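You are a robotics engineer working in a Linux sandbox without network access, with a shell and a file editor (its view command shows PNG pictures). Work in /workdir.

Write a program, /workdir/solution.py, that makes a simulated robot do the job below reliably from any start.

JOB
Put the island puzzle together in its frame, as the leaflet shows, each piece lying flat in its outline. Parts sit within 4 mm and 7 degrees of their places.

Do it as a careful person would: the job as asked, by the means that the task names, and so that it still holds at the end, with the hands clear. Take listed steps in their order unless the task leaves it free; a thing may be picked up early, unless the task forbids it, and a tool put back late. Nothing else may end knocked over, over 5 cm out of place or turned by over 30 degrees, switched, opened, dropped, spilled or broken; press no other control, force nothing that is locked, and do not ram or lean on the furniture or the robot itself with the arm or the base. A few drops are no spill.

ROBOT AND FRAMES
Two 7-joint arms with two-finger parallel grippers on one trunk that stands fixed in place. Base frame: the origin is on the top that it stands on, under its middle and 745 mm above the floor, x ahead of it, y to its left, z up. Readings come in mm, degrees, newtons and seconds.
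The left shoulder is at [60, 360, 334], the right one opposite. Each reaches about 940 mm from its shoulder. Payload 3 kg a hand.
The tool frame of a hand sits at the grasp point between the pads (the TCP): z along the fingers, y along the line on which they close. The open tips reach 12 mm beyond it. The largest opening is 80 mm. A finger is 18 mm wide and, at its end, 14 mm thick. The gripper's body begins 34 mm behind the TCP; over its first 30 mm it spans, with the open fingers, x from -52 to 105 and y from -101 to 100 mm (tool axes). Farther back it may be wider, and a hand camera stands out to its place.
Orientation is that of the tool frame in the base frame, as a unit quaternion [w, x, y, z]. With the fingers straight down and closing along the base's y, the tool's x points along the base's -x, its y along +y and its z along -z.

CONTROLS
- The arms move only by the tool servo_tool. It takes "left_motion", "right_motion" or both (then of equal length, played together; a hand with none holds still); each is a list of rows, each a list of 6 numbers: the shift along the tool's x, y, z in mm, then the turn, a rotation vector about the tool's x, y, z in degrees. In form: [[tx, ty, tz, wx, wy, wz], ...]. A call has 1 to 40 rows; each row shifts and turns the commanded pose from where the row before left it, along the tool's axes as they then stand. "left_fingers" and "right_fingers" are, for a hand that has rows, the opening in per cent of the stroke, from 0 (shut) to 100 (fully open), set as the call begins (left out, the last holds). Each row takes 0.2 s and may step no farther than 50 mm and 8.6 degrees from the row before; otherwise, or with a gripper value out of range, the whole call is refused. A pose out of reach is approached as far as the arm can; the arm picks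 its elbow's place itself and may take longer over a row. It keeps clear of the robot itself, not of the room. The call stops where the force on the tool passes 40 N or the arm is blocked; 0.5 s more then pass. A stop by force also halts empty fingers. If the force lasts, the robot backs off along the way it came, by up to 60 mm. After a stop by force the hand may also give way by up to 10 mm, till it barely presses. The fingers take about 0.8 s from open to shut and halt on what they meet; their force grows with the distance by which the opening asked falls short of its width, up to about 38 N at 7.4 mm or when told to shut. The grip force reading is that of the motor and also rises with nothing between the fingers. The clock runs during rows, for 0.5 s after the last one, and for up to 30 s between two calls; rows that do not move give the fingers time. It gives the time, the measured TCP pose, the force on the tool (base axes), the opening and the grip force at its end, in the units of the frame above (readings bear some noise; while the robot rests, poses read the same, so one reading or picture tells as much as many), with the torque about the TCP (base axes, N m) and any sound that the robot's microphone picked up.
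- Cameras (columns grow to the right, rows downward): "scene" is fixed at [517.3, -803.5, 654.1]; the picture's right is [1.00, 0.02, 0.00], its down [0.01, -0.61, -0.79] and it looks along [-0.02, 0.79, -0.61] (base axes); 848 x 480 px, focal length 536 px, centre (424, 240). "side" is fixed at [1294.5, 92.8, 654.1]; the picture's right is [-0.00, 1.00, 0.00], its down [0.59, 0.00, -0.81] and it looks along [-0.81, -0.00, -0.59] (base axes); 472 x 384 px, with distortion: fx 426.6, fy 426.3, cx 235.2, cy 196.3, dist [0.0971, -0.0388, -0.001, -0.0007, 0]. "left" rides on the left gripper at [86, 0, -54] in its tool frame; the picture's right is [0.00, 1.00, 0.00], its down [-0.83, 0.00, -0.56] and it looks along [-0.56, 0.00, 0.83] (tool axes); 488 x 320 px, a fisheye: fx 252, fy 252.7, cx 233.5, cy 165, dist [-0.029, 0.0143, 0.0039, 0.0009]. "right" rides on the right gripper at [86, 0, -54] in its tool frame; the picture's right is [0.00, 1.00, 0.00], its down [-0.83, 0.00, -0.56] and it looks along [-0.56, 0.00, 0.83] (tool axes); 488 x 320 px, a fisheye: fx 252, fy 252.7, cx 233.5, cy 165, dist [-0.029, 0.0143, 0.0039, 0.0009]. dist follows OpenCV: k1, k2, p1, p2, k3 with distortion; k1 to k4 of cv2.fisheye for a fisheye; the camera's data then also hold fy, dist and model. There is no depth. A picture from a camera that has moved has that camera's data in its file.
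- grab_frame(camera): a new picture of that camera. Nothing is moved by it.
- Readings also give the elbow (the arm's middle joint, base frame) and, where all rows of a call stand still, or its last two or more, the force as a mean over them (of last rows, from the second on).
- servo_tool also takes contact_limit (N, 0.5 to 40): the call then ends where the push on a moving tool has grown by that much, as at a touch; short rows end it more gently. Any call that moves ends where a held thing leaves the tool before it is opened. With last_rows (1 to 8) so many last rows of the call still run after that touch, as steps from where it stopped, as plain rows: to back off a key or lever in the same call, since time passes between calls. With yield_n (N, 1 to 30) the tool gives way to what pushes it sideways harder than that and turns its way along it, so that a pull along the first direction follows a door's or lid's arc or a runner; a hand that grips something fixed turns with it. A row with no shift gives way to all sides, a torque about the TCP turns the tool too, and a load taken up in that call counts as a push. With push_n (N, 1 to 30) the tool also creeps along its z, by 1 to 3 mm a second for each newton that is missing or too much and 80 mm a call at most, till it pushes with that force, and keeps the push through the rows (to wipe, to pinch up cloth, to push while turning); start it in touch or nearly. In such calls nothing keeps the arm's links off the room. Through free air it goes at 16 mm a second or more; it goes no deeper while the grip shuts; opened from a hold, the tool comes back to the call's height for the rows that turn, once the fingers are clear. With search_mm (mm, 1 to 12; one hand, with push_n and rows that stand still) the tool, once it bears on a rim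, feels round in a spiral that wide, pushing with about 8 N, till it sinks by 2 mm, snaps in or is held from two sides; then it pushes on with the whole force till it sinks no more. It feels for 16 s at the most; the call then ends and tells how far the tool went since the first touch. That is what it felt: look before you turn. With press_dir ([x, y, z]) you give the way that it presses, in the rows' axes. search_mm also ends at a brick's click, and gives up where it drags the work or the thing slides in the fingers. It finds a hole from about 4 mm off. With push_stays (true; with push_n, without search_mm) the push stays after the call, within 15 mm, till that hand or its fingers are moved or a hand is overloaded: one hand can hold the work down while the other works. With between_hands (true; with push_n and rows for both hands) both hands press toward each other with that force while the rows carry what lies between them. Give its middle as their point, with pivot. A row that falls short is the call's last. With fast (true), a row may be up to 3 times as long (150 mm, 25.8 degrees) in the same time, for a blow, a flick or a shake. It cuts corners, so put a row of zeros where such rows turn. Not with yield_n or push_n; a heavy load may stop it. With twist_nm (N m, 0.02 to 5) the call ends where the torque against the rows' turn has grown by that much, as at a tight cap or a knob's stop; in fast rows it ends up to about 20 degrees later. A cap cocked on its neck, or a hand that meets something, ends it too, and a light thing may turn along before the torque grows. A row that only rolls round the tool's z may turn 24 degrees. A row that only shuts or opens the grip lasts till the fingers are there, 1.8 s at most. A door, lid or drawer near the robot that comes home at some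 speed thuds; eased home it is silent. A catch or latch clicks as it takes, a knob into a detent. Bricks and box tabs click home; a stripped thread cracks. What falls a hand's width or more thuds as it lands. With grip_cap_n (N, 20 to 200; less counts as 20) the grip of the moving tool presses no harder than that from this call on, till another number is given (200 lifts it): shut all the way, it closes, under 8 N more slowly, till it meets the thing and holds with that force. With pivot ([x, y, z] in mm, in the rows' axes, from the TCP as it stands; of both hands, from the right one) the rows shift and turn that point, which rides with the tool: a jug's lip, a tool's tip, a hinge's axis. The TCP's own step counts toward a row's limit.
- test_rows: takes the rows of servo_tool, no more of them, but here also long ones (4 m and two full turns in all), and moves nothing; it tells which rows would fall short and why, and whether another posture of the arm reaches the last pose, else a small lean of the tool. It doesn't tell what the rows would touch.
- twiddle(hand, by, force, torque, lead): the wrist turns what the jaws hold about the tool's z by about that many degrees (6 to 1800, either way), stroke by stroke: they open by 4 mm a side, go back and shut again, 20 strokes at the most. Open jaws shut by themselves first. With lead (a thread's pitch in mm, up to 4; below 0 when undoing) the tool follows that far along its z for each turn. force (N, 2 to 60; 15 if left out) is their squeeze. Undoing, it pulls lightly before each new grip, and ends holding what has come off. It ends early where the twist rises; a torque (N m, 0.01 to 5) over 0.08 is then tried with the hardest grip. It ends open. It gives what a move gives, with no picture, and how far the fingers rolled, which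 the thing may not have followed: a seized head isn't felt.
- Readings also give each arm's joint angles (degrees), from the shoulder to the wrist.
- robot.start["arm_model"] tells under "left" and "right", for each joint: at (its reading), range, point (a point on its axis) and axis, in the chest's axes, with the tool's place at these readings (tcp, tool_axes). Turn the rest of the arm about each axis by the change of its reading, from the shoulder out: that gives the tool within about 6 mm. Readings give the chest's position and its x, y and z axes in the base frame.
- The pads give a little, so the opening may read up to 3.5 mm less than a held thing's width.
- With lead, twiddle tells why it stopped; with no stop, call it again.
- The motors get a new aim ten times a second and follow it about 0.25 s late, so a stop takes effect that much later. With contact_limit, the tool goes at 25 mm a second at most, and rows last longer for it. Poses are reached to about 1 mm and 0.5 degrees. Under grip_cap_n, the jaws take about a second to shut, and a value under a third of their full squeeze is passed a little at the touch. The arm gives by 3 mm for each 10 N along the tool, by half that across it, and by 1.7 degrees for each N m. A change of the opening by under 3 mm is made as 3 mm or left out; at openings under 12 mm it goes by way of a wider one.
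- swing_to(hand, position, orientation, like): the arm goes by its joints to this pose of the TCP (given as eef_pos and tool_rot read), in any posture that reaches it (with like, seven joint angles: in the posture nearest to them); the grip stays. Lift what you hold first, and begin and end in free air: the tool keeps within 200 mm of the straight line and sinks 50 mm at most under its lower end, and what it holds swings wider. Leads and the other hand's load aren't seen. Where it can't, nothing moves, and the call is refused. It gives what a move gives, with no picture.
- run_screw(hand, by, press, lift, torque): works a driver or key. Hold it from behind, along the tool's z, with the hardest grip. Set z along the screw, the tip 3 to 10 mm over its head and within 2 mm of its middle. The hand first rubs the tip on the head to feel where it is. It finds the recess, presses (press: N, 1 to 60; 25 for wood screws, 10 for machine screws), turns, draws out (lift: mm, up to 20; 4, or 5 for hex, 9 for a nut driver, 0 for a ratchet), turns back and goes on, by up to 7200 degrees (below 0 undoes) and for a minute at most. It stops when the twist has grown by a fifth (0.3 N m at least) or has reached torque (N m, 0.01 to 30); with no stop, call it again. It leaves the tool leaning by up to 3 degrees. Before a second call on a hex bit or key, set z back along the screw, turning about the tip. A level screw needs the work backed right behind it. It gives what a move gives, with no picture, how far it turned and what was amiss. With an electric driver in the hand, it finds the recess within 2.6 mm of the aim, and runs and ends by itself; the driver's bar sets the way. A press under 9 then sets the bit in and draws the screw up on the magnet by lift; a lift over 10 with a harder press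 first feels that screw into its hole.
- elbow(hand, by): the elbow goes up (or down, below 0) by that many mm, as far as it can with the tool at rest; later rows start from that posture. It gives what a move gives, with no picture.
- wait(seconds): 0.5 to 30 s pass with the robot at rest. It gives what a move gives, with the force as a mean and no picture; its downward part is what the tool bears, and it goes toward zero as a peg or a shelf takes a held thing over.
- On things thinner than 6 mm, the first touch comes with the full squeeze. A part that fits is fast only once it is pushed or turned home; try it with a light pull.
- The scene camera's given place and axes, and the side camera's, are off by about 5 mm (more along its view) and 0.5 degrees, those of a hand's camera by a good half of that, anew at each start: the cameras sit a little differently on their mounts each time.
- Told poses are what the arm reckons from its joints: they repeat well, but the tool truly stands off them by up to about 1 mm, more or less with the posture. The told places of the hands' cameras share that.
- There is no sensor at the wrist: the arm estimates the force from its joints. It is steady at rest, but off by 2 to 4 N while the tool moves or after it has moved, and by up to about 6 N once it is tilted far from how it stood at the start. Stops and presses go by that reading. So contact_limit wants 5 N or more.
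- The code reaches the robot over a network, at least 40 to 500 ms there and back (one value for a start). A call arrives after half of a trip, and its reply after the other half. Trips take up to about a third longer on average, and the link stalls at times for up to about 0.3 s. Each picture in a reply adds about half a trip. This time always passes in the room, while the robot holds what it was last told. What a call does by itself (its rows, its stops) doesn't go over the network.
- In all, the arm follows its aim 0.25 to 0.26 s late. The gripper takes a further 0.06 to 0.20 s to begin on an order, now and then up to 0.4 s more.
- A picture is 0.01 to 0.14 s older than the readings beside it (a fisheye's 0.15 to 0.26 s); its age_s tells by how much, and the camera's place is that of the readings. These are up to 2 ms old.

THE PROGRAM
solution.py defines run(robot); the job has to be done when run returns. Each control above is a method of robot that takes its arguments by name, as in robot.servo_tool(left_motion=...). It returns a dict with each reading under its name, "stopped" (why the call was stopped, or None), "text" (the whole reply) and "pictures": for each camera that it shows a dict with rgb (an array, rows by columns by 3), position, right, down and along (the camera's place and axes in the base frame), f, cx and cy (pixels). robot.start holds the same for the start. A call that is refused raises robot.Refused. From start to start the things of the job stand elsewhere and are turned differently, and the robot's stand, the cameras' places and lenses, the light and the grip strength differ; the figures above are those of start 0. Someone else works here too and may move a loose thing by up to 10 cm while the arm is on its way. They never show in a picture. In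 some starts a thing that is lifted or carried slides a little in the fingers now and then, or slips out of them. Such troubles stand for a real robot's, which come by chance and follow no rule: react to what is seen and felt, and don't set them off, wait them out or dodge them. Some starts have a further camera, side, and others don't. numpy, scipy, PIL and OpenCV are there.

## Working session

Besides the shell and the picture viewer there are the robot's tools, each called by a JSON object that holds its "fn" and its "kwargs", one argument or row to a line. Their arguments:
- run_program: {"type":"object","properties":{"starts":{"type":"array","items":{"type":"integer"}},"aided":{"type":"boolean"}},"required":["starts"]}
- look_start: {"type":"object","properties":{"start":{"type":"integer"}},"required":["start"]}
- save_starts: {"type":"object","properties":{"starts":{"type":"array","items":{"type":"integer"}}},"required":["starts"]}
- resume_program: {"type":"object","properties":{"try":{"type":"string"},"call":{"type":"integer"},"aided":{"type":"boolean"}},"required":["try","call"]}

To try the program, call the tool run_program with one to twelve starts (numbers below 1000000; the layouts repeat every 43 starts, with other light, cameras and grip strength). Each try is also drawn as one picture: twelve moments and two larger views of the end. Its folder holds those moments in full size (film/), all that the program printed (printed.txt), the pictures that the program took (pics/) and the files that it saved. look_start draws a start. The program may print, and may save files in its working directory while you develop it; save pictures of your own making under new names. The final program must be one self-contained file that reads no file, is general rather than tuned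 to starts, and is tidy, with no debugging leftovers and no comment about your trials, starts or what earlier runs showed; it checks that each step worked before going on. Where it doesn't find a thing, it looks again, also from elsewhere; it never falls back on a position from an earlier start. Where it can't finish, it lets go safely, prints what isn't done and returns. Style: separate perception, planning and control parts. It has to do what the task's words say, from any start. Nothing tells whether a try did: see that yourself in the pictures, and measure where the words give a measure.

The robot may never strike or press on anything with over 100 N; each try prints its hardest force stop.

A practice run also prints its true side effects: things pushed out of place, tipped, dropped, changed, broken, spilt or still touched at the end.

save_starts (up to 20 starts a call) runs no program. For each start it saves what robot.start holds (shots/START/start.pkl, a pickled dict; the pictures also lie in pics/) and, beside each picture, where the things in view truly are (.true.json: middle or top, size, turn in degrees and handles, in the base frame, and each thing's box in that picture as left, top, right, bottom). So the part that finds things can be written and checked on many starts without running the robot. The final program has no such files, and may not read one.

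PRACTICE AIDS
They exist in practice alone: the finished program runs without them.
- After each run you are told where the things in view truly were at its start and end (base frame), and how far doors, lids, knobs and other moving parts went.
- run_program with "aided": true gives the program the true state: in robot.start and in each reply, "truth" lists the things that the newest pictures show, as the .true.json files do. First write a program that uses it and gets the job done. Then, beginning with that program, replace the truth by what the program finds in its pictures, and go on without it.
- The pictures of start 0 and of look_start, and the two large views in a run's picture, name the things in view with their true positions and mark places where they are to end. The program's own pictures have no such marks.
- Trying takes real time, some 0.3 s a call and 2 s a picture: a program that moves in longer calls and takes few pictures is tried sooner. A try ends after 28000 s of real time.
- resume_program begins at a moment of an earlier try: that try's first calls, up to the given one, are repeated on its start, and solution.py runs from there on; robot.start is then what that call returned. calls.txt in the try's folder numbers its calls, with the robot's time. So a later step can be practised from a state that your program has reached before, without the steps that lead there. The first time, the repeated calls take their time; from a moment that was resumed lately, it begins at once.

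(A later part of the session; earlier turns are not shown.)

```bash
cd /workdir && cat src/e_job.py
```

```text
# ======================================================================================
# The job
# ======================================================================================

SAFE_HEIGHT = 400.0
HOVER = THICKNESS + 4    # of a piece over its place, before it goes in
NUDGES = np.array([[0, 0, 0], [0, 0, 0], [1, 0, 0], [-1, 0, 0], [0, 1, 0], [0, -1, 0]])
LEAST_ROOM = 0.6
SEATED = np.array([3.2, 1.8, 5.0])    # how far a piece may seem off: sideways, up and turned
ATTEMPTS, ROUNDS = 6, 4               # for each piece in a round, and rounds over all pieces


@dataclass
class Hold:
    """A piece in a hand, with the tool's pose on it and the pose from which it was taken."""
    piece: int
    hand: str
    grip: np.ndarray
    origin: np.ndarray


class Job:
    """The steps of the work, each checked before the next."""

    def __init__(self, robot):
        self.control, self.scene = Control(robot), Scene()
        self.cameras = {name: Camera() for name in robot.start["pictures"]}
        self.random = np.random.default_rng(0)
        self.order = self.packing = self.hold = None

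    # ---- Getting about and looking ----

    def planner(self, piece=None):
        postures = {hand: self.control.posture(hand) for hand in HANDS}
        return Planner(postures, self.scene.leaflet, self.scene.knobs(but=piece))

    def park(self, hand):
        if abs(self.control.posture(hand) - PARKED).max() > 12:
            route = self.planner().route(hand, PARKED)
            if route is None:
                raise Mishap(f"the {hand} arm has no free way back")
            self.control.swing(hand, route, tool_pose(hand, PARKED))

    def go_to(self, stances):
        """Take up the first of stances to which there is a way, with the other arm parked."""
        reason = "no arm has a way there"
        for stance in stances[:12]:
            route = self.planner().route(stance.hand, stance.posture)
            if route is None:
                continue
            self.park(other_hand(stance.hand))
            try:
                self.control.swing(stance.hand, route, stance.pose)
                return stance
            except Mishap as mishap:
                reason = mishap
        raise Mishap(reason)

    def view(self, camera):
        hand = (self.control.pose(camera), self.control.opening(camera)) if camera in HANDS else ()
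        return self.cameras[camera].view(self.control.picture(camera), *hand)

    def look_at(self, place, distance, **wishes):
        stances = self.planner().viewpoints(np.r_[place, FLOOR_TOP], distance, **wishes)
        return self.view(self.go_to(stances).hand)

    def look_at_frame(self, distance, turn, **wishes):
        frame = self.scene.frame
        return self.look_at(frame[:2, 3], distance, yaw=yaw_of(frame) + turn, **wishes)

    # ---- Getting to know the workplace ----

    def find_workplace(self):
        """Find the frame, the leaflet and the board, first from afar and then from above."""
        scene = self.scene
        for hand in HANDS:
            self.control.rise(hand, SAFE_HEIGHT)
        views = [self.view(camera) for camera in self.cameras if camera not in HANDS]
        for hand in HANDS:
            self.park(hand)
        scene.frame = find_frame(views)
        for y in (0, -300, 300):
            if scene.frame is None:
                scene.frame = find_frame([self.look_at([TABLE_MIDDLE[0], y], 520)])
        if scene.frame is None:
            raise Mishap("the frame is not to be seen")
        views = [balanced(view, scene.frame) for view in views]
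        leaflet = find_leaflet(views, scene.frame)
        facing = yaw_of(scene.frame if leaflet is None else leaflet) - 90
        for turn in (0, 180, 90, -90):
            view = self.look_at(scene.frame[:2, 3], 520, yaw=facing + turn)
            frame = find_frame([view])
            if frame is not None:
                views.append(balanced(view, frame))
                scene.frame, leaflet = frame, find_leaflet(views, frame)
                if leaflet is not None:
                    scene.leaflet, scene.board = leaflet, find_board(views, frame)
                    return views
        raise Mishap("the frame and the leaflet are not to be made out")

    def study_frame(self, hand):
        """Look at the frame from several sides to read its outlines and calibrate a camera."""
        scene, camera, sightings = self.scene, self.cameras[hand], []
        for turn, lean, distance in ((-90, 27, 270), (-150, 15, 200), (0, 10, 200), (70, 20, 190),
                                     (90, 27, 290), (-90, 20, 310), (-45, 15, 220), (30, 27, 220)):
            view = self.look_at_frame(distance, turn, hands=[hand], lean=lean)
            if not sightings:
                view = balanced(view, scene.frame)
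                camera.gains = view.gains
            rough = fit_rim(view, scene.frame).pose
            fit = scene.fit_frame(view, rough, (3, 3, 3, 1, 1, 1), (4, 3, 2, 2))
            if fit.support < 0.7:
                continue
            sightings.append((view, fit.pose))
            scene.puzzle = scene.puzzle or read_outlines(view, fit.pose)
            camera.correction, scene.frame, spread = calibrate(sightings, fit.pose)
            if scene.puzzle and len(sightings) >= 4 and spread < 0.8:
                return sightings
        raise Mishap(f"the {hand} camera does not show the frame clearly")

    def prepare(self):
        scene = self.scene
        scene.puzzle, views = None, self.find_workplace()
        sightings = [sighting for hand in HANDS for sighting in self.study_frame(hand)]
        scene.puzzle = refine_outlines(scene.puzzle, sightings)
        for view in views + [view for view, _ in sightings]:
            scene.note_pieces(view)
        self.order = placing_order(scene.puzzle)
        self.packing = packing(scene.puzzle, self.order)
        self.search(self.order, scene.frame[:2, 3])

    # ---- Finding things again ----

    def search(self, pieces, place):
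        """Follow the leads, then sweep the table, going on from a place until pieces are found."""
        scene, visited = self.scene, []
        sweep = [transform(scene.frame, [x, y, 0])[:2]
                 for x in (0, -220, -420, 220, 420) for y in (-170, 0, 170)]
        while set(pieces) - set(scene.poses()) and sweep and len(visited) < 30:
            known = [pose[:2, 3] for pose in scene.loose.values()] + visited
            leads = [lead for lead in scene.leads if all(norm(lead - other) > 35 for other in known)]
            place = min(leads or sweep, key=lambda other: norm(other - place)
                        + 5 * max(outside_by(scene.board, other), 0))
            visited.append(place)
            sweep = [other for other in sweep if norm(other - place) > 50]
            try:
                scene.note_pieces(self.look_at(place, 230))
            except Mishap:
                continue

    def find(self, piece):
        scene = self.scene
        if piece not in scene.loose and piece in scene.lost:
            view = self.look_at(scene.lost[piece], 190, yaw=self.random.uniform(-90, 90))
            scene.note_lost(view, piece)
        self.search([piece], scene.lost.get(piece, scene.frame[:2, 3]))
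        if piece not in scene.loose:
            raise Mishap("it is not to be found")

    def find_frame_again(self):
        scene = self.scene
        for turn in (-90, 90, 0):
            if scene.track_frame(self.look_at_frame(270, turn)) is not None:
                return
            view = self.look_at_frame(500, turn)
            rough = find_frame([view], scene.frame)
            if rough is not None:
                scene.frame = levelled(fit_rim(view, rough).pose, FLOOR_TOP)
        raise Mishap("the frame is not to be found again")

    # ---- Moving a piece ----

    def resting_places(self, piece, start):
        scene = self.scene
        taken = [(scene.puzzle.faces[other].shape, pose)
                 for other, pose in scene.poses(but=piece).items()]
        return resting_places(start, scene.board, scene.frame, taken)

    def choose_grasps(self, piece, variety):
        """Grasps that take a piece to its place, or else to where it can be gripped anew."""
        planner, start = self.planner(piece), self.scene.loose[piece]
        direct = planner.grasps(start, [self.scene.frame @ self.scene.puzzle.seat(piece)])
        grasps = [replace(grasp, goal=None) for grasp in direct]
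        if not direct or direct[0].cost > 7 or variety > 2:
            grasps += [replace(grasp, cost=grasp.cost + 3)
                       for grasp in planner.grasps(start, self.resting_places(piece, start))]
        return sorted(grasps, key=lambda grasp: grasp.cost + self.random.uniform(0, variety))

    def approach(self, piece, variety):
        """Bring a hand over a piece and make sure that the piece still lies there."""
        scene, face = self.scene, self.scene.puzzle.faces[piece]
        for _ in range(4):
            self.find(piece)
            expected = scene.loose[piece]
            grasp = self.go_to(self.choose_grasps(piece, variety))
            view = self.view(grasp.hand)
            scene.lose(piece, expected)
            scene.note_lost(view, piece)
            if piece in scene.loose and is_near(scene.loose[piece], expected, 12, 12):
                if not face.is_learnt:
                    face.learn(view, scene.loose[piece])
                return grasp
            variety += 1
        raise Mishap("it is not where it was seen")

    def held_pose(self):
        return self.control.aims[self.hold.hand] @ inv(self.hold.grip)

    def check_hold(self, just_lifted=False):
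        """Measure how the piece sits in the hand. Gives the view and the piece's pose in it."""
        hold = self.hold
        if not self.control.holds_knob(hold.hand):
            raise Mishap("it has left the fingers")
        view = self.view(hold.hand)
        fit = self.scene.puzzle.faces[hold.piece].fit_held(view, view.tool @ inv(hold.grip), just_lifted)
        if fit.support < 0.35:
            raise Mishap("it is not to be made out in the hand")
        hold.grip = inv(fit.pose) @ view.tool
        return view, fit.pose

    def pick_up(self, piece, hand, grip):
        control, start = self.control, self.scene.loose[piece]
        control.set_fingers(hand, OPEN)
        if not (control.move(hand, [start @ flat_pose(0, 0, 28) @ grip], STEADY)
                and control.move(hand, [start @ grip], CAREFUL, guarded=True)):
            raise Mishap("the fingers did not get down to its knob")
        control.set_fingers(hand, SHUT)
        if not control.holds_knob(hand):
            raise Mishap("the fingers missed its knob")
        centred = inv(control.pose(hand)) @ start
        centred[1, 3] = 0.0
        self.hold = Hold(piece, hand, inv(centred), start)
        control.move(hand, [raised(start @ grip, max(TRAVEL_HEIGHT - start[2, 3], 15))], STEADY)
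        self.check_hold(just_lifted=True)

    def carry(self, goal):
        hold = self.hold
        way = self.planner(hold.piece).carry(hold.hand, hold.grip, self.held_pose(), goal)
        if way is None:
            raise Mishap("there is no way to carry it")
        if not self.control.move(hold.hand, way, STEADY):
            raise Mishap("it did not arrive with the hand")

    def let_go(self, hand):
        """Open the fingers just enough, draw them back and then open them wide."""
        if self.control.opening(hand) < 20:
            self.control.set_fingers(hand, AJAR)
        self.control.rise(hand, 115, STEADY)
        self.control.set_fingers(hand, WIDE)
        self.hold = None

    def put_down(self, goal):
        """Lower the held piece onto a place below it and let go."""
        control, hold = self.control, self.hold
        if control.move(hold.hand, [raised(goal @ hold.grip, 5)], CAREFUL, guarded=True):
            control.move(hold.hand, [raised(goal @ hold.grip, -0.5)], CREEPING, guarded=True)
        self.scene.loose[hold.piece] = goal
        self.let_go(hold.hand)

    def sight_entry(self):
        """Measure the held piece and the frame in one picture. Gives the frame and the entry."""
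        scene, piece = self.scene, self.hold.piece
        view, pose = self.check_hold()
        frame = scene.track_frame(view, (scene.puzzle.faces[piece].shape, pose))
        if frame is None:
            raise Mishap("the frame is not where it was")
        return frame, best_entry(scene.puzzle, piece, scene.placed)[0]

    def insert(self):
        """Lower the held piece where it has most room, slide it into its place and let go."""
        control, scene, hold = self.control, self.scene, self.hold

        def tool_at(offset, height):
            return raised(frame @ scene.puzzle.seat(hold.piece, offset), height) @ hold.grip

        frame, entry = self.sight_entry()
        way = [tool_at(entry, TRAVEL_HEIGHT - FLOOR_TOP - THICKNESS), tool_at(entry, HOVER)]
        if not control.move(hold.hand, way, CAREFUL, guarded=True):
            raise Mishap("it did not get down to its place")
        for nudge in NUDGES:
            frame, entry = self.sight_entry()
            if control.lower(hold.hand, [tool_at(entry + nudge, HOVER), tool_at(entry + nudge, 1.5)]):
                pose = inv(frame) @ self.check_hold()[1]
                if pose[2, 3] < THICKNESS + 3.5 and tilt_of(pose) < 4:
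                    break
            control.move(hold.hand, [raised(control.aims[hold.hand], 8)], CAREFUL)
        else:
            raise Mishap("it does not go in")
        rest = self.packing[hold.piece]
        control.move(hold.hand, [tool_at(rest + 0.6 * unit(rest - entry), 1.0), tool_at(rest, 1.0)],
                     CREEPING, guarded=True)
        rest = scene.puzzle.offset(hold.piece, inv(frame) @ self.held_pose())
        control.move(hold.hand, [tool_at(rest, -0.3)], CREEPING, guarded=True)
        self.let_go(hold.hand)
        scene.settle(hold.piece, rest)
        self.check_seat(self.view(hold.hand), hold.piece)

    def check_seat(self, view, piece):
        scene = self.scene
        frame = scene.track_frame(view)
        offset = None if frame is None else scene.seen_offset(view, frame, piece, 2.0)
        if offset is None or norm(offset[:2]) > SEATED[0] or abs(offset[2]) > SEATED[2]:
            scene.lose(piece, scene.poses()[piece])
            raise Mishap("it does not lie in its outline")
        scene.placed[piece] = offset

    def move_on(self, piece, variety):
        """Take a piece to its place, or to a resting place on the way there."""
        grasp = self.approach(piece, variety)
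        self.pick_up(piece, grasp.hand, grasp.grip)
        if grasp.goal is None:
            self.carry(self.scene.frame @ self.scene.puzzle.seat(piece))
            self.insert()
        else:
            self.carry(grasp.goal)
            self.check_hold()
            self.put_down(grasp.goal)

    def put_back(self):
        """Put the held piece where it came from, or at a free place, or at worst where it is."""
        hold = self.hold
        if not self.control.holds_knob(hold.hand):
            return
        goals = self.resting_places(hold.piece, self.held_pose())
        if hold.origin[2, 3] < BOARD_TOP + THICKNESS + 2:
            goals.insert(0, hold.origin)
        for goal in goals:
            try:
                self.carry(goal)
                return self.put_down(goal)
            except Mishap:
                if not self.control.holds_knob(hold.hand):
                    return
        self.put_down(levelled(self.held_pose(), THICKNESS))

    def free_hands(self):
        if self.hold:
            self.put_back()
        if self.hold:
            self.scene.lose(self.hold.piece, self.held_pose())
        for hand in HANDS:
            if self.control.opening(hand) < 70:
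                self.let_go(hand)

    # ---- The whole puzzle ----

    def make_room(self, piece):
        """Set a neighbour straight if it keeps a piece from going in."""
        scene = self.scene

        def room(placed):
            return best_entry(scene.puzzle, piece, placed)[1]

        if room(scene.placed) < LEAST_ROOM:
            other = max(scene.placed, key=lambda other: room({**scene.placed, other: self.packing[other]}))
            scene.lose(other, scene.poses()[other])
            self.place(other)

    def place(self, piece):
        for attempt in range(ATTEMPTS):
            if piece in self.scene.placed:
                return
            try:
                self.move_on(piece, attempt)
            except Mishap as mishap:
                print(f"Piece {piece}: {mishap}.")
                self.free_hands()
                self.find_frame_again()

    def inspect(self):
        """Look at the puzzle from several sides, and give up pieces that do not lie right."""
        scene, sightings, doubtful = self.scene, [], list(self.scene.placed)
        for turn in (-90, 90, 0, 180):
            view = self.look_at_frame(250, turn, lean=8)
            frame = scene.track_frame(view)
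            if frame is None:
                self.find_frame_again()
                continue
            sightings.append((view, frame))
            errors = {piece: scene.seat_error(piece, sightings) for piece in scene.placed}
            doubtful = [piece for piece, error in errors.items()
                        if error is None or (np.r_[norm(error[:2]), abs(error[2:])] > SEATED).any()]
            if not doubtful:
                break
        for piece in doubtful:
            scene.lose(piece, scene.poses()[piece])

    def work(self):
        """Go over the puzzle until it is whole. Gives what is then still not done, or None."""
        for _ in range(ROUNDS):
            try:
                if self.order is None:
                    self.prepare()
                for piece in self.order:
                    if piece not in self.scene.placed:
                        self.make_room(piece)
                        self.place(piece)
                self.inspect()
            except Mishap as mishap:
                undone = str(mishap)
                continue
            missing = len(self.order) - len(self.scene.placed)
            if not missing:
                return None
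            undone = f"{missing} of {len(self.order)} pieces do not lie in their outlines"
        return undone

    def withdraw(self):
        self.free_hands()
        for hand in HANDS:
            try:
                self.park(hand)
            except Mishap:
                self.control.rise(hand, 200)


def run(robot):
    job = Job(robot)
    try:
        undone = job.work()
    except robot.Refused as refusal:
        undone = f"the robot refused a call ({refusal})"
    finally:
        job.withdraw()
    print(f"Not done: {undone}." if undone else "The puzzle is complete.")
```

```bash
cd /workdir && sed -n 1,400p src/b_perception.py
```

```text
# ======================================================================================
# Perception
# ======================================================================================

FLOOR_COLOUR = np.array([1.0, 0.845, 0.61])    # the frame's floor serves as the white card
WOOD_GREEN = 0.72                              # green over red of bare wood, in that balance
FLOOR_PAINT = 0.16                             # the floor's paint over its light
TABLE_MIDDLE, TABLE_HALF = (520.0, 0.0), (480.0, 800.0)


def lookup(image, pixels):
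    flat = pixels.reshape(-1, pixels.shape[-2], 2).astype(np.float32)
    values = cv2.remap(image, flat, None, cv2.INTER_LINEAR, borderMode=cv2.BORDER_REPLICATE)
    return values.reshape(pixels.shape[:-1] + image.shape[2:])


def without_specks(mask, least_size):
    parts, _ = ndimage.label(mask)
    return mask & (np.bincount(parts.ravel())[parts] >= least_size)


class View:
    """A picture with its camera. A hand's view also knows where its fingers are."""

    def __init__(self, picture, correction, gains, tool=None, opening=None):
        axes = np.column_stack([picture["right"], picture["down"], picture["along"]])
        self.picture, self.gains, self.tool, self.opening = picture, gains, tool, opening
        self.told = make_pose(Rotation.from_matrix(axes).as_matrix(), picture["position"])
        self.pose = self.told @ correction
        self.eye = self.pose[:3, 3]

    @cached_property
    def colour(self):
        return cv2.GaussianBlur((self.picture["rgb"] * self.gains).astype(np.float32), (0, 0), 0.7)

    @cached_property
    def light(self):
        return self.colour.mean(2) + 12

    @cached_property
    def tint(self):
        return cv2.GaussianBlur(self.colour / (self.light[..., None] - 10), (0, 0), 1.0)

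    @cached_property
    def paint(self):
        """Above 0 on the print and the frame, about 0 on wood, below 0 on the red board."""
        return self.colour[..., 1] - WOOD_GREEN * self.colour[..., 0]

    def project(self, points):
        lens = self.picture
        local = (points - self.eye) @ self.pose[:3, :3]
        across = np.hypot(local[..., 0], local[..., 1]) + 1e-9
        if lens.get("model") == "fisheye":
            radius, terms = np.minimum(np.arctan2(across, local[..., 2]), 1.5), lens["dist"]
        else:
            radius = np.minimum(across / np.maximum(local[..., 2], 1.0), 1.5)
            terms = lens.get("dist", ())[:2]
        radius = radius * (1 + sum(k * radius ** (2 * i + 2) for i, k in enumerate(terms)))
        focal = [lens["f"], lens.get("fy", lens["f"])]
        return local[..., :2] * (radius / across)[..., None] * focal + [lens["cx"], lens["cy"]]

    def sees(self, points):
        """Which points lie in the picture and not behind the hand's own fingers."""
        size = np.array(self.picture["rgb"].shape[1::-1])
        seen = (abs(self.project(points) - size / 2) < size / 2 - 5).all(-1)
        seen &= unit(points - self.eye) @ self.pose[:3, 2] > 0.55
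        if self.tool is not None:
            eye, local = self.eye_in(self.tool), transform(inv(self.tool), points)
            for face in (10.0, -10.0):
                share = (eye[0] - face) / np.maximum(eye[0] - local[..., :1], 1e-3)
                hit = eye + share * (local - eye)
                out, depth = abs(hit[..., 1]) - self.opening / 2, hit[..., 2]
                finger = (depth < 14) & (out > -2) & (out < 18 + np.maximum(-depth - 5, 0))
                seen &= ~((share[..., 0] < 1) & (finger | (depth < -26)))
        return seen

    def shows_well(self, point):
        ray = self.eye - point
        return self.sees(point) and norm(ray) < min(340, 1.7 * ray[2])

    def sample(self, image, points):
        return lookup(image, self.project(points))

    def eye_in(self, pose):
        return transform(inv(pose), self.eye)

    def hidden_by(self, polygon, pose, points):
        """Which points lie behind a piece, or too near its rim to be measured."""
        eye, local = self.eye_in(pose), transform(inv(pose), points)
        hidden = np.zeros(points.shape[:-1], bool)
        for level in (0.0, -THICKNESS):
            share = (eye[2] - level) / (eye[2] - local[..., 2:])
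            hidden |= outside_by(polygon, eye + share * (local - eye)) < 2.0
        return hidden


class Camera:
    """Turns a camera's pictures into views, with what has been learnt about that camera."""

    def __init__(self):
        self.correction, self.gains, self.mounts = np.eye(4), np.ones(3), []

    def view(self, picture, tool=None, opening=None):
        view = View(picture, self.correction, self.gains, tool, opening)
        if tool is not None:    # an arm creeps between its readings and the picture
            self.mounts.append(step_between(tool, view.told))
            view.tool = view.told @ inv(motion(np.median(self.mounts, 0)))
        return view


def merged(views, points, feature):
    """The mean of feature(view) at points over the views that see them, else 0."""
    total, count = 0.0, 0
    for view in views:
        seen = view.sees(points)
        total, count = total + seen * view.sample(feature(view), points), count + seen
    return total / np.maximum(count, 1)


# ---- Fitting known edges to a picture ------------------------------------------------

@dataclass
class Edges:
    """Points on level edges: dark lines, or borders where paint ends along the normal."""
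    points: np.ndarray
    normals: np.ndarray
    is_line: np.ndarray

    @staticmethod
    def along(a, b, z, is_line=False):
        length = norm(b - a)
        free = min(2.5 if is_line else 1.5, length / 3)
        share = np.linspace(free, length - free, max(int(length / 2.2), 2)) / length
        normal = np.r_[(b - a)[::-1] * [1, -1] / length, 0]
        return Edges(at_height(a + share[:, None] * (b - a), z), np.tile(normal, (len(share), 1)),
                     np.full(len(share), is_line))

    @staticmethod
    def around(polygon, z=0.0):
        return Edges.join([Edges.along(a, b, z) for a, b in zip(polygon, np.roll(polygon, -1, 0))])

    @staticmethod
    def of_knob(eye):
        """The contour of a knob as seen from eye."""
        normals = turn_z(np.arange(0.0, 360.0, 15.0))[..., 0]
        level = np.clip(-(normals @ eye) / eye[2] * KNOB_HEIGHT / 4, -1, 1)[:, None]
        points = normals * (KNOB_RADIUS - level ** 2) + (level + 1) * [0, 0, KNOB_HEIGHT / 2]
        return Edges(points, -normals, np.zeros(len(points), bool))

    @staticmethod
    def join(parts):
        return Edges(np.concatenate([part.points for part in parts]),
                     np.concatenate([part.normals for part in parts]),
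                     np.concatenate([part.is_line for part in parts]))

    def only(self, chosen):
        return Edges(self.points[chosen], self.normals[chosen], self.is_line[chosen])

    def at(self, pose):
        return Edges(transform(pose, self.points), self.normals @ pose[:3, :3].T, self.is_line)


@dataclass
class Fit:
    pose: np.ndarray
    support: float = 0.0    # share of the visible edge points that the picture bears out
    seen: float = 0.0       # share of the edge points that are visible


def trace(view, edges, pose, reach):
    """Seek each edge point across its edge, up to reach pixels from where pose puts it.

    Gives the expected pixels, the directions of the search, the offsets found (NaN
    where there is no edge) and the pixels to a mm.
    """
    points = transform(pose, edges.points)
    tangents = edges.normals[:, [1, 0, 2]] * [-1, 1, 0] @ pose[:3, :3].T
    pixels, ahead, beside = view.project(
        np.stack([points, points + tangents, points + edges.normals @ pose[:3, :3].T]))
    along = unit(ahead - pixels)
    across = along[:, ::-1] * [1, -1]
    scale = ((beside - pixels) * across).sum(1)
    across *= np.sign(scale)[:, None]

    steps = np.arange(-reach - 3, reach + 3.1, 0.5)
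    strips = pixels[:, None] + across[:, None] * steps[:, None]
    strips = strips + np.array([-1.2, 0, 1.2])[:, None, None, None] * along[:, None]
    light, paint = lookup(view.light, strips).mean(0), lookup(view.paint, strips).mean(0)
    ground = (paint / light)[:, abs(steps - 3.5) < 1.1].mean(1, keepdims=True)
    paint -= np.clip(ground, 0, FLOOR_PAINT) * light
    before, middle, after = light[:, :-10], light[:, 5:-5], light[:, 10:]
    line = (before + after) / 2 - middle
    is_line = edges.is_line[:, None]
    response = np.where(is_line, line, paint[:, 3:-7] - paint[:, 7:-3])
    strength = (response - is_line * abs(before - after) / 2) / before

    low, peak, high = response[:, :-2], response[:, 1:-1], response[:, 2:]
    steps, strength = steps[6:-6], strength[:, 1:-1]
    merit = (peak > low) * (peak >= high) * (strength > 0.055) * np.minimum(strength, 0.2)
    best = np.arange(len(points)), (merit * np.exp(-(steps / reach) ** 2)).argmax(1)
    bend = np.minimum(low[best] - 2 * peak[best] + high[best], -1e-6)
    offsets = steps[best[1]] + 0.25 * (low[best] - high[best]) / bend
    return pixels, across, np.where(merit[best] > 0, offsets, np.nan), abs(scale)


def fit_edges(view, edges, guess, doubt, reaches=(8, 5, 3, 2, 2), cover=None):
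    """Fit a thing's pose to its edges.

    Doubt is how far off each of guess's six numbers may be. Cover is the shape and
    the pose of a piece in front of the thing.
    """
    step, stiffness = np.zeros(6), np.diag(1 / np.asarray(doubt, float) ** 2)
    uncovered = ~view.hidden_by(*cover, transform(guess, edges.points)) if cover else True
    for reach in reaches:
        pose = guess @ motion(step)
        visible = edges.only(view.sees(transform(pose, edges.points)) & uncovered)
        if len(visible.points) < 12:
            return Fit(guess)
        pixels, across, offsets, _ = trace(view, visible, pose, reach)
        nudged = view.project(np.stack([transform(guess @ motion(step + nudge), visible.points)
                                        for nudge in np.eye(6) * 0.01]))
        found = ~np.isnan(offsets)
        slopes, offsets = (((nudged - pixels) * across).sum(-1).T / 0.01)[found], offsets[found]
        change = np.zeros(6)
        for spread in np.geomspace(reach / 2, reach / 5, 5):
            weights = 2 / (1 + ((offsets - slopes @ change) / (1.5 * spread)) ** 2) ** 2
            change = np.linalg.solve(slopes.T * weights @ slopes + stiffness,
                                     slopes.T * weights @ offsets - stiffness @ step)
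        step += change
    support = np.exp(-((offsets - slopes @ change) / 0.8) ** 2).sum() / len(found)
    return Fit(guess @ motion(step), support, len(found) / len(edges.points))


# ---- The frame, the leaflet and the board --------------------------------------------

def blueness(view):
    return np.clip(((view.colour[..., 2] - view.colour[..., 0]) / view.light + 0.05) / 0.2, 0, 1)


def redness(view):
    red, green, blue = np.moveaxis(view.colour, -1, 0)
    return np.clip(np.minimum(red - 2 * green + blue, red - green) / view.light / 0.2 - 1, 0, 1)


def yellowness(view):
    least = np.minimum(view.colour[..., 0], view.colour[..., 1])
    return np.clip((least - view.colour[..., 2]) / view.light / 0.15, 0, 1)


def vividness(view):
    return np.clip((view.colour[..., 1:].max(2) - view.colour[..., 0]) / view.light / 0.2, 0, 1)


def whiteness(view):
    least, most = view.colour.min(2), view.colour.max(2)
    return np.clip((least / (most + 1) - 0.6) / 0.15, 0, 1) * np.clip((least - 50) / 40, 0, 1)


def find_frame(views, earlier=None):
    """Roughly where there is a blue ring of the frame's size, or None.

    It has to lie near an earlier pose, or else to surround a yellowish floor.
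    """
    pitch = 4.0
    region = (TABLE_MIDDLE, TABLE_HALF) if earlier is None else (earlier[:2, 3], (340, 340))
    table = at_height(grid(*region, pitch), FLOOR_TOP + RIM_HEIGHT / 2)
    blue, yellow = merged(views, table, blueness), merged(views, table, yellowness)
    patch = grid((0, 0), (202, 202), pitch)
    best_score, best = 0.7 if earlier is None else 0.4, None
    for yaw in np.arange(-90.0, 90.0, 3.0) + (45 if earlier is None else yaw_of(earlier)):
        out = outside_by(rectangle(FRAME_INNER), patch @ turn_z(yaw)[:2, :2])
        ring, floor, beyond = (out > 0) & (out < 18), (out > -20) & (out < 0), abs(out - 28) < 8
        score = cv2.filter2D(blue, -1, ring / ring.sum() - beyond / beyond.sum())
        if earlier is None:
            score += cv2.filter2D(yellow, -1, floor / floor.sum() - ring / ring.sum())
        if score.max() > best_score:
            x, y, _ = table.reshape(-1, 3)[score.argmax()]
            best_score, best = score.max(), flat_pose(x, y, FLOOR_TOP, yaw)
    return best


def find_leaflet(views, frame):
    """Where a white sheet of the leaflet's size stands facing the frame, or None."""
    share = np.linspace(0.04, 0.96, 10)[:, None]
    right, up = np.array([1.0, 0, 0]), unit(LEAFLET_SLOPE)
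    foot, side = (2 * share - 1) * LEAFLET_HALF_WIDTH * right, share * LEAFLET_SLOPE
    rim = np.concatenate([foot, foot + LEAFLET_SLOPE, side - LEAFLET_HALF_WIDTH * right,
                          side + LEAFLET_HALF_WIDTH * right])
    outward = np.repeat([-up, up, -right, right], len(share), 0)
    images = [whiteness(view) for view in views]

    def best_of(places, yaw, band):
        probes = np.stack([rim - band * outward, rim + band * outward]) @ turn_z(yaw).T
        probes = probes[:, None] + at_height(places, 0.0)[:, None]
        total, count = 0.0, 0.5 * len(rim)
        for view, image in zip(views, images):
            seen, (inner, outer) = view.sees(probes).all(0), view.sample(image, probes)
            total, count = total + (seen * inner * (1.2 - outer)).sum(1), count + seen.sum(1)
        score = total / count
        return score.max(), tuple(places[score.argmax()]), yaw

    behind = grid((0, 260), (240, 150), 14.0).reshape(-1, 2)
    score, place, yaw = max(best_of(frame[:2, 3] + behind @ turn_z(yaw)[:2, :2].T, yaw, 14.0)
                            for yaw in np.arange(0.0, 360.0, 5.0))
    places = grid(place, (24, 24), 4.0).reshape(-1, 2)
    _, place, yaw = max(best_of(places, yaw + turn, 8.0) for turn in np.arange(-6.0, 6.1, 1.5))
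    return flat_pose(*place, 0.0, yaw) if score > 0.45 else None


def behind_leaflet(view, leaflet, points):
    """Which points the leaflet hides, with a margin."""
    up = unit(LEAFLET_SLOPE)
    sheet = leaflet @ make_pose(np.c_[[1, 0, 0], up, np.cross([1, 0, 0], up)],
                                LEAFLET_SLOPE / 2 - [0, 20, 0])
    outline = rectangle(np.array([LEAFLET_HALF_WIDTH, norm(LEAFLET_SLOPE) / 2]) + 15)
    beyond = transform(inv(sheet), points)[..., 2] * view.eye_in(sheet)[2] < 0
    return beyond & view.hidden_by(outline, sheet, points)


def find_board(views, frame):
    """The outline of the red board round the frame, as far as it is seen."""
    table = at_height(grid(TABLE_MIDDLE, TABLE_HALF, 4.0), BOARD_TOP)
    red = ndimage.binary_opening(merged(views, table, redness) > 0.6, iterations=2)
    under = outside_by(rectangle(FRAME_OUTER), transform(inv(frame), table)) < 15
    parts, _ = ndimage.label(red | under)
    board = table[parts == parts[under].max()][:, :2].astype(np.float32)
    return cv2.convexHull(board, clockwise=False)[:, 0].astype(float)


def balanced(view, frame):
    """The view with such gains that the frame's empty floor has its proper colour."""
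    floor = transform(frame, at_height(grid((0, 0), FRAME_INNER - 20, 8.0), 0.0))
    seen = view.sees(floor) & (view.sample(yellowness(view), floor) > 0.7)
    if seen.mean() < 0.3:
        return view
    colours = view.sample(view.colour, floor)[seen]
    gains = view.gains * FLOOR_COLOUR / np.median(colours / colours[:, 1:2], 0)
    return View(view.picture, inv(view.told) @ view.pose, gains / gains[1], view.tool, view.opening)


def rim_edges(view, frame):
    """The rim's outer edges, but for those whose wall faces the camera and blurs them."""
    rim = Edges.around(rectangle(FRAME_OUTER), RIM_HEIGHT)
    return rim.only(((rim.points - view.eye_in(frame)) * rim.normals).sum(1) > 5)


def fit_rim(view, guess):
    return fit_edges(view, rim_edges(view, guess), guess, (10, 10, 6, 1, 1, 5), (14, 8, 4, 2))


def calibrate(sightings, guess):
    """A hand camera's mounting error and the frame's pose, from (view, frame pose) pairs.

    Also gives how far the views then still disagree.
    """
    corners = at_height(rectangle(FRAME_INNER), 0.0)
    seen = [transform(inv(view.pose) @ frame, corners) for view, frame in sightings]

    def errors(x):
        true = transform(flat_pose(x[6], x[7], FLOOR_TOP, x[8]), corners)
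        return np.ravel([transform(view.told @ motion(x[:6]), points) - true
                         for (view, _), points in zip(sightings, seen)])

    doubt = np.array([4, 4, 4, 0.5, 0.5, 0.5])
    x = least_squares(lambda x: np.r_[errors(x), x[:6] / doubt],
                      np.r_[np.zeros(6), guess[:2, 3], yaw_of(guess)], loss="soft_l1").x
    return motion(x[:6]), flat_pose(x[6], x[7], FLOOR_TOP, x[8]), errors(x).std()


# ---- The outlines --------------------------------------------------------------------

class Puzzle:
    """The outlines on the frame's floor and the shapes of the pieces that go in them.

    Areas are numbered from 0, the four walls from -1 down. Corners maps each three
    areas that meet to the place where they do.
    """

    def __init__(self, corners):
        self.corners = corners
        self.borders = {tuple(sorted(set(a) & set(b))): (a, b) for a, b in combinations(corners, 2)
                        if len(set(a) & set(b)) == 2}
        self.pieces = range(max(map(max, corners)) + 1)
        self.middles, self.faces = [], []
        for piece in self.pieces:
            outline = np.array([place for areas, place in corners.items() if piece in areas])
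            spokes = outline - outline.mean(0)
            outline = outline[np.argsort(np.arctan2(spokes[:, 1], spokes[:, 0]))]
            self.middles.append(centroid(outline))
            self.faces.append(Face(inset(outline - self.middles[-1], PLAY)))

    def ends(self, border):
        return np.array([self.corners[corner] for corner in self.borders[border]])

    def line(self, border):
        return Edges.along(*self.ends(border), 0.0, is_line=True)

    def sides(self, piece):
        """For each side of a piece: the area beyond it, its outward normal, the gap and its ends."""
        for border in self.borders:
```

```bash
cd /workdir && sed -n 400,760p src/b_perception.py
```

```text
        for border in self.borders:
            if piece in border:
                a, b = ends = self.ends(border)
                normal, other = unit((b - a)[::-1] * [1, -1]), sum(border) - piece
                normal *= np.sign(normal @ (a - self.middles[piece]))
                yield other, normal, PLAY if other < 0 else 2 * PLAY, ends

    def seat(self, piece, offset=(0.0, 0.0, 0.0)):
        """A piece's pose in the frame when it lies off its place by offset (x, y, yaw)."""
        return flat_pose(*(self.middles[piece] + offset[:2]), THICKNESS, offset[2])

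    def offset(self, piece, pose):
        return np.r_[pose[:2, 3] - self.middles[piece], yaw_of(pose)]


def floor_areas(view, frame, pitch):
    """A map of the areas between the floor's lines with the walls round it, or None."""
    floor = transform(frame, at_height(grid((0, 0), FRAME_INNER, pitch), 0.0))
    light = np.log(view.sample(view.light, floor))
    disc = cv2.getStructuringElement(cv2.MORPH_ELLIPSE, (int(7 / pitch) | 1,) * 2)
    darkness = cv2.morphologyEx(light, cv2.MORPH_BLACKHAT, disc)
    lines = without_specks(darkness > 0.4 * np.percentile(darkness, 98.5), 25 / pitch ** 2)
    free = ndimage.distance_transform_edt(np.pad(~lines & view.sees(floor), 1))[1:-1, 1:-1]
    cores, count = ndimage.label(without_specks(free * pitch > 2.5, 400 / pitch ** 2))
    if count < 2:
        return None
    nearest = ndimage.distance_transform_edt(cores == 0, return_indices=True)[1]
    areas = np.pad(cores[tuple(nearest)] - 1, 1)
    areas[:, 0], areas[:, -1], areas[0], areas[-1] = -1, -2, -3, -4
    for area in range(count):
        cells = np.argwhere(areas == area).astype(np.int32)
        if len(cells) < 0.97 * cv2.contourArea(cv2.convexHull(cells)):
            return None
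    return areas


def refine_outlines(puzzle, sightings):
    """Move the corners to where the lines run in (view, frame pose) pairs."""
    column = {corner: 2 * i for i, corner in enumerate(puzzle.corners)}
    places = np.ravel(list(puzzle.corners.values()))
    rows, values = [np.eye(len(places)) * 0.2], [np.zeros(len(places))]
    for border, (a, b) in puzzle.borders.items():
        if min(border) < 0:
            continue
        line, ends = puzzle.line(border), puzzle.ends(border)
        share = norm(line.points[:, :2] - ends[0], axis=1, keepdims=True) / norm(ends[1] - ends[0])
        slopes = np.zeros((len(share), len(places)))
        slopes[:, column[a]:column[a] + 2] = line.normals[:, :2] * (1 - share)
        slopes[:, column[b]:column[b] + 2] = line.normals[:, :2] * share
        for view, frame in sightings:
            _, _, offsets, scale = trace(view, line, frame, 3)
            found = ~np.isnan(offsets) & view.sees(transform(frame, line.points))
            rows.append((slopes * scale[:, None])[found])
            values.append(offsets[found])
    rows, values = np.concatenate(rows), np.concatenate(values)
    free = abs(places) < np.tile(FRAME_INNER, len(column)) - 0.01
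    weights = np.ones(len(values))
    for _ in range(4):
        change = np.linalg.lstsq(rows[:, free] * weights[:, None], values * weights, rcond=None)[0]
        weights = 1 / np.hypot(1, (rows[:, free] @ change - values) / 0.3)
    places[free] += change
    return Puzzle(dict(zip(puzzle.corners, places.reshape(-1, 2))))


def read_outlines(view, frame):
    """The puzzle as a view of the whole empty frame shows it, or None."""
    pitch = 0.5
    areas = floor_areas(view, frame, pitch)
    if areas is None:
        return None
    blocks = np.sort([areas[:-1, :-1], areas[1:, :-1], areas[:-1, 1:], areas[1:, 1:]], 0)
    corners = {}
    for i, j in np.argwhere((np.diff(blocks, axis=0) > 0).sum(0) >= 2):
        corners[tuple(np.unique(blocks[:, i, j]).tolist())] = np.array([i, j]) * pitch - FRAME_INNER
    if len(corners) != 2 * (areas.max() + 1) + 2:    # Euler's count where three areas meet at each
        return None
    puzzle = Puzzle(corners)
    for _ in range(2):
        puzzle = refine_outlines(puzzle, [(view, frame)])
    return puzzle


# ---- The pieces ----------------------------------------------------------------------

def behind_knob(eye, points):
    """Which points on a piece's top its knob hides from eye, all in the piece's axes."""
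    top = -eye * [1, 1, 0] * KNOB_HEIGHT / (eye[2] - KNOB_HEIGHT)
    return distance_to_segment(points, np.zeros(3), top) < KNOB_RADIUS + 3


class Face:
    """A piece's top: its shape and, once it has been seen from close by, its print."""

    PATCH = (72.0, 72.0), 1.5    # half size and pitch of the maps in which its shape is sought
    YAWS = np.arange(0.0, 360.0, 5.0)

    def __init__(self, shape):
        self.shape = shape
        self.border = Edges.around(inset(shape, PRINT_MARGIN))
        self.marks = self.border.only([])    # edges within the print
        self.dots = self.tints = None        # points on the print and the knob, and their colours

    @property
    def is_learnt(self):
        return self.dots is not None

    @cached_property
    def spectra(self):
        patch, stencils = grid((0, 0), *self.PATCH) - self.PATCH[1] / 2, []
        for yaw in self.YAWS:
            out = outside_by(self.shape, patch @ turn_z(yaw)[:2, :2])
            stencil = -np.tanh(out / 1.5) * np.exp(-(out / np.where(out < 0, 12, 7)) ** 2)
            stencils.append(fft.ifftshift(stencil / abs(stencil).sum()).astype(np.float32))
        return np.conj(fft.rfft2(np.array(stencils)))

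    def learn(self, view, pose):
        """Take the print's colours and edges from a view of the piece at a known pose."""
        def visible(pitch):
            points = at_height(grid((0, 0), self.PATCH[0], pitch), 0.0)
            return points[(outside_by(self.shape, points) < -2.5) & view.sees(transform(pose, points))
                          & ~behind_knob(view.eye_in(pose), points)]

        ring = turn_z(np.arange(0.0, 360.0, 30.0))[..., 0]
        self.dots = np.vstack([visible(4.5), 3 * ring + [0, 0, KNOB_HEIGHT],
                               3 * ring + [0, 0, KNOB_HEIGHT / 4]])
        self.tints = view.sample(view.tint, transform(pose, self.dots))

        points = visible(2.0)
        normals = -unit(view.sample(view.paint, transform(pose, points[:, None] + 1.5 * ring)) @ ring)
        marks = Edges(points, normals, np.zeros(len(points), bool))
        _, _, offsets, scale = trace(view, marks, pose, 3)
        marks.points = points + normals * (offsets / scale)[:, None]
        marks = marks.only(abs(offsets / scale) < 1)
        if len(marks.points):
            inner, outer = (view.sample(view.paint / view.light,
                                        transform(pose, marks.points + side * marks.normals))
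                            for side in (-1.2, 1.2))
            self.marks = marks.only(inner - outer > 0.08)

    def edges(self, eye, border=slice(None), knob=True):
        """What can be traced from eye: the chosen part of the border, the marks and the knob."""
        return Edges.join([self.border.only(border),
                           self.marks.only(~behind_knob(eye, self.marks.points))]
                          + [Edges.of_knob(eye)] * knob)

    def likeness(self, view, poses):
        """From 0 to 1, how well a view shows the print's colours at each of poses."""
        points = self.dots @ np.swapaxes(poses[..., :3, :3], -1, -2) + poses[..., None, :3, 3]
        errors = ((view.sample(view.tint, points) - self.tints) ** 2).sum(-1)
        return (1 / (1 + errors / 0.15 ** 2)).mean(-1)

    def fit(self, view, guess, doubt=(10, 10, 6, 8, 8, 15), reaches=(8, 6, 4, 3, 2, 2)):
        return fit_edges(view, self.edges(view.eye_in(guess)), guess, doubt, reaches)

    def rested(self, view, pose):
        """A lying piece's pose, made exact if it lies flat on the table, the board or the floor."""
        level = THICKNESS + min((0.0, BOARD_TOP, FLOOR_TOP),
                                key=lambda z: abs(z + THICKNESS - pose[2, 3]))
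        if tilt_of(pose) > 2.5 or abs(pose[2, 3] - level) > 3:
            return pose
        return self.fit(view, levelled(pose, level), (3, 3, 0.2, 0.2, 0.2, 3), (4, 3, 2)).pose

    def seek(self, view, spot, knobs):
        """Fit the piece near a spot by its print, whatever it lies on. Knobs are those of others."""
        def poses_of(x):
            tilts = Rotation.from_rotvec(at_height(x[:, 3:5], 0.0), degrees=True).as_matrix()
            return make_pose(tilts @ turn_z(x[:, 5]), x[:, :3] + [*spot, FLOOR_TOP + 2 * THICKNESS])

        def scores_of(x):
            poses = poses_of(x)
            own = poses[:, :3, 3] + poses[:, :3, 2] * KNOB_HEIGHT / 2
            possible = (abs(x[:, 2]) < 24) & (cdist(own, knobs) > 2 * KNOB_RADIUS).all(1)
            return self.likeness(view, poses) * possible

        random = np.random.default_rng(0)
        x = random.uniform(-1, 1, (30000, 6)) * [45, 45, 12, 30, 30, 180]
        for count, spread in zip(np.geomspace(400, 16, 18), np.geomspace(4, 0.7, 18)):
            x = x[np.argsort(-scores_of(x))[:int(count)]]
            tries = x + random.normal(0, spread, (24, len(x), 6)) * [1, 1, 1.5, 3, 3, 2]
            tries[0] = x
            x = tries[scores_of(tries.reshape(-1, 6)).reshape(24, -1).argmax(0), np.arange(len(x))]
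        return max((self.fit(view, pose, (3, 3, 8, 8, 8, 5), (5, 4, 3, 2, 2)) for pose in poses_of(x)),
                   key=lambda fit: fit.support + self.likeness(view, fit.pose))

    def fit_held(self, view, guess, just_lifted):
        """Fit the piece in the hand. Once it has been measured, guess stands unless it has slid."""
        still = (self.fit(view, guess, (1, 1, 0.3, 1, 1, 4)) if just_lifted
                 else self.fit(view, guess, (0.001,) * 6, (2,)))
        slides = np.vstack([np.zeros(6), np.eye(6), -np.eye(6)]) * [4, 4, 4, 10, 10, 12]
        slid = max((self.fit(view, guess @ motion(slide), (3, 3, 3, 6, 6, 8), (12, 8, 5, 3, 2, 2))
                    for slide in slides), key=lambda fit: fit.support)
        points = self.border.points[view.sees(transform(guess, self.border.points))]
        before, after = (view.project(transform(fit.pose, points)) for fit in (still, slid))
        if slid.support > still.support + 0.15 and norm(after - before, axis=1).mean() > 2.2:
            return slid
        return replace(still, support=max(still.support, slid.support))


# ---- Keeping track of it all ---------------------------------------------------------

class Scene:
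    """What is known of the things on the table, and how views add to it."""

    LEVEL = BOARD_TOP + THICKNESS

    def __init__(self):
        self.frame = self.leaflet = self.board = self.puzzle = None
        self.loose = {}     # piece: its pose
        self.placed = {}    # piece: its offset from its place
        self.lost = {}      # piece: the place where it was last
        self.leads = []     # places where something like a piece was glimpsed

    def lose(self, piece, pose):
        self.loose.pop(piece, None)
        self.placed.pop(piece, None)
        self.lost[piece] = pose[:2, 3]

    def settle(self, piece, offset):
        del self.loose[piece]
        self.placed[piece] = offset

    def poses(self, but=None):
        poses = {piece: self.frame @ self.puzzle.seat(piece, offset)
                 for piece, offset in self.placed.items()}
        return {piece: pose for piece, pose in {**poses, **self.loose}.items() if piece != but}

    def knobs(self, but=None):
        return np.reshape([transform(pose, [0, 0, KNOB_HEIGHT - KNOB_RADIUS])
                           for pose in self.poses(but).values()], (-1, 3))

    def print_map(self, view, places):
        """From 1 where places show a loose piece's print to -1 where not; 0 if that is unknown."""
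        points = at_height(places, self.LEVEL)
        local = transform(inv(self.frame), points)
        on_frame = outside_by(rectangle(FRAME_OUTER), local) < 4
        known = view.sees(points) & ~behind_leaflet(view, self.leaflet, points)
        known &= ~on_frame | (outside_by(rectangle(FRAME_INNER), local) < -4)
        for piece in self.placed:
            known &= outside_by(self.puzzle.faces[piece].shape + self.puzzle.middles[piece], local) > 4
        paint = view.sample(view.paint / view.light, points)
        return known * np.clip((paint - np.where(on_frame, 0.24, 0.09)) / 0.05, -1, 1)

    def spots(self, view):
        """Places where a view shows print of about a piece's size with some sea or meadow in it."""
        pitch = 3.0
        table = grid(TABLE_MIDDLE, TABLE_HALF, pitch)
        white, vivid = (view.sample(feature(view), at_height(table, self.LEVEL))
                        for feature in (whiteness, vividness))
        parts, _ = ndimage.label(ndimage.binary_opening((self.print_map(view, table) > 0) & (white < 1)))
        patches = (parts > 0) & (np.bincount(parts.ravel())[parts] * pitch ** 2 < 16000)
        density, vivid = (ndimage.gaussian_filter(patches * share, 18 / pitch) for share in (1.0, vivid))
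        peaks = density == ndimage.maximum_filter(density, int(50 / pitch))
        spots = table[peaks & (density > 0.25) & (vivid > 0.12 * density)]
        return list(spots[outside_by(self.board, spots) < 200])

    def recognise(self, view, spot):
        """The fits (piece, Fit) of the loose pieces whose shapes are likeliest at a spot."""
        places = grid(spot, *Face.PATCH)
        spectrum = fft.rfft2(self.print_map(view, places).astype(np.float32))
        near = norm(places - spot, axis=-1) < 28
        guesses = []
        for piece in set(self.puzzle.pieces) - set(self.placed):
            scores = fft.irfft2(self.puzzle.faces[piece].spectra * spectrum)[:, near]
            best = scores.max(1)
            for i in np.flatnonzero(best == ndimage.maximum_filter1d(best, 7, mode="wrap")):
                x, y = places[near][scores[i].argmax()]
                guesses.append((best[i], piece, flat_pose(x, y, self.LEVEL, Face.YAWS[i])))
        guesses.sort(key=lambda guess: -guess[0])
        return [(piece, self.puzzle.faces[piece].fit(view, pose)) for _, piece, pose in guesses[:10]]

    def note_pieces(self, view):
        """Enter the loose pieces that a view shows beyond doubt, and the rest as leads."""
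        self.leads = [lead for lead in self.leads if not view.shows_well(np.r_[lead, self.LEVEL])]
        found = {}
        for spot in self.spots(view):
            self.leads.append(spot)
            if not view.shows_well(np.r_[spot, self.LEVEL]):
                continue
            fits = self.recognise(view, spot)
            piece, fit = max(fits, key=lambda fit: fit[1].support)
            rival = max([other.support for name, other in fits
                         if name != piece or not is_near(other.pose, fit.pose, 20, 25)], default=0)
            if fit.seen > 0.9 and fit.support > max(0.65, rival + 0.06, found.get(piece, 0)):
                found[piece] = fit.support
                self.leads[-1] = self.loose.get(piece, fit.pose)[:2, 3]
                self.loose = {other: pose for other, pose in self.loose.items()
                              if norm((pose - fit.pose)[:2, 3]) > 15}
                self.loose[piece] = self.puzzle.faces[piece].rested(view, fit.pose)

    def note_lost(self, view, piece):
        """Enter a lost piece if a view shows it, by its shape or else by its print."""
        self.note_pieces(view)
        face = self.puzzle.faces[piece]
        if piece not in self.loose and face.is_learnt:
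            fit = face.seek(view, self.lost[piece], self.knobs())
            if fit.support > 0.4 and face.likeness(view, fit.pose) > 0.65:
                self.loose[piece] = face.rested(view, fit.pose)

    def placed_edges(self, view, frame, piece):
        """The edges of a placed piece but for its seams with others, which are too thin."""
        puzzle, face = self.puzzle, self.puzzle.faces[piece]
        beyond = transform(puzzle.seat(piece), face.border.points + 4 * face.border.normals)
        free = np.all([outside_by(puzzle.faces[other].shape + puzzle.middles[other], beyond) > 1
                       for other in self.placed], 0)
        return face.edges(view.eye_in(frame @ puzzle.seat(piece)), free)

    def fit_frame(self, view, guess, doubt, reaches, cover=None):
        """Fit the frame by its rim, its uncovered lines and the pieces placed in it."""
        puzzle, parts = self.puzzle, [rim_edges(view, guess)]
        for border in puzzle.borders if puzzle else ():
            if min(border) >= 0 and not set(border) & set(self.placed):
                parts.append(puzzle.line(border))
        parts += [self.placed_edges(view, guess, piece).at(puzzle.seat(piece, offset))
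                  for piece, offset in self.placed.items()]
        edges = Edges.join(parts)
        for piece, offset in self.placed.items():
            hidden = view.hidden_by(puzzle.faces[piece].shape, guess @ puzzle.seat(piece, offset),
                                    transform(guess, edges.points))
            edges = edges.only(~(edges.is_line & hidden))
        return fit_edges(view, edges, guess, doubt, reaches, cover)

    def seen_offset(self, view, frame, piece, doubt, cover=None):
        """The offset of a placed piece that a view shows clearly, else None."""
        fit = fit_edges(view, self.placed_edges(view, frame, piece),
                        frame @ self.puzzle.seat(piece, self.placed[piece]),
                        (doubt, doubt, 0.01, 0.01, 0.01, doubt), (5, 3, 2, 2), cover)
        if fit.seen > 0.6 and fit.support > 0.45:
            return self.puzzle.offset(piece, inv(frame) @ fit.pose)
        return None

    def track_frame(self, view, cover=None):
        """Measure the frame and the pieces in it anew. Gives its pose in this view, or None."""
        fit = max((self.fit_frame(view, self.frame, (4, 4, 1, 0.3, 0.3, 2), reaches, cover)
                   for reaches in ((6, 4, 3, 2, 2), (24, 16, 8, 4, 3, 2, 2))),
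                  key=lambda fit: fit.support)
        if fit.support < 0.45:
            return None
        self.frame = levelled(fit.pose, FLOOR_TOP)
        for piece in self.placed:
            if view.shows_well((self.frame @ self.puzzle.seat(piece))[:3, 3]):
                offset = self.seen_offset(view, fit.pose, piece, 0.5, cover)
                self.placed[piece] = self.placed[piece] if offset is None else offset
        return fit.pose

    def seat_error(self, piece, sightings):
        """How far a placed piece is off (x, y, height, yaw), from (view, frame pose) pairs.

        None unless two of them show it clearly from different sides.
        """
        rows, offsets = [], []
        for view, frame in sightings:
            offset = self.seen_offset(view, frame, piece, 3.0)
            if offset is not None:
                eye = view.eye_in(frame @ self.puzzle.seat(piece))
                rows += [[1, 0, -eye[0] / eye[2], 0], [0, 1, -eye[1] / eye[2], 0], [0, 0, 0, 1]]
                offsets += list(offset)
        if len(rows) < 6:
            return None
        error, _, _, strengths = np.linalg.lstsq(np.array(rows), offsets, rcond=None)
        return error if strengths.min() > 0.25 else None
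```

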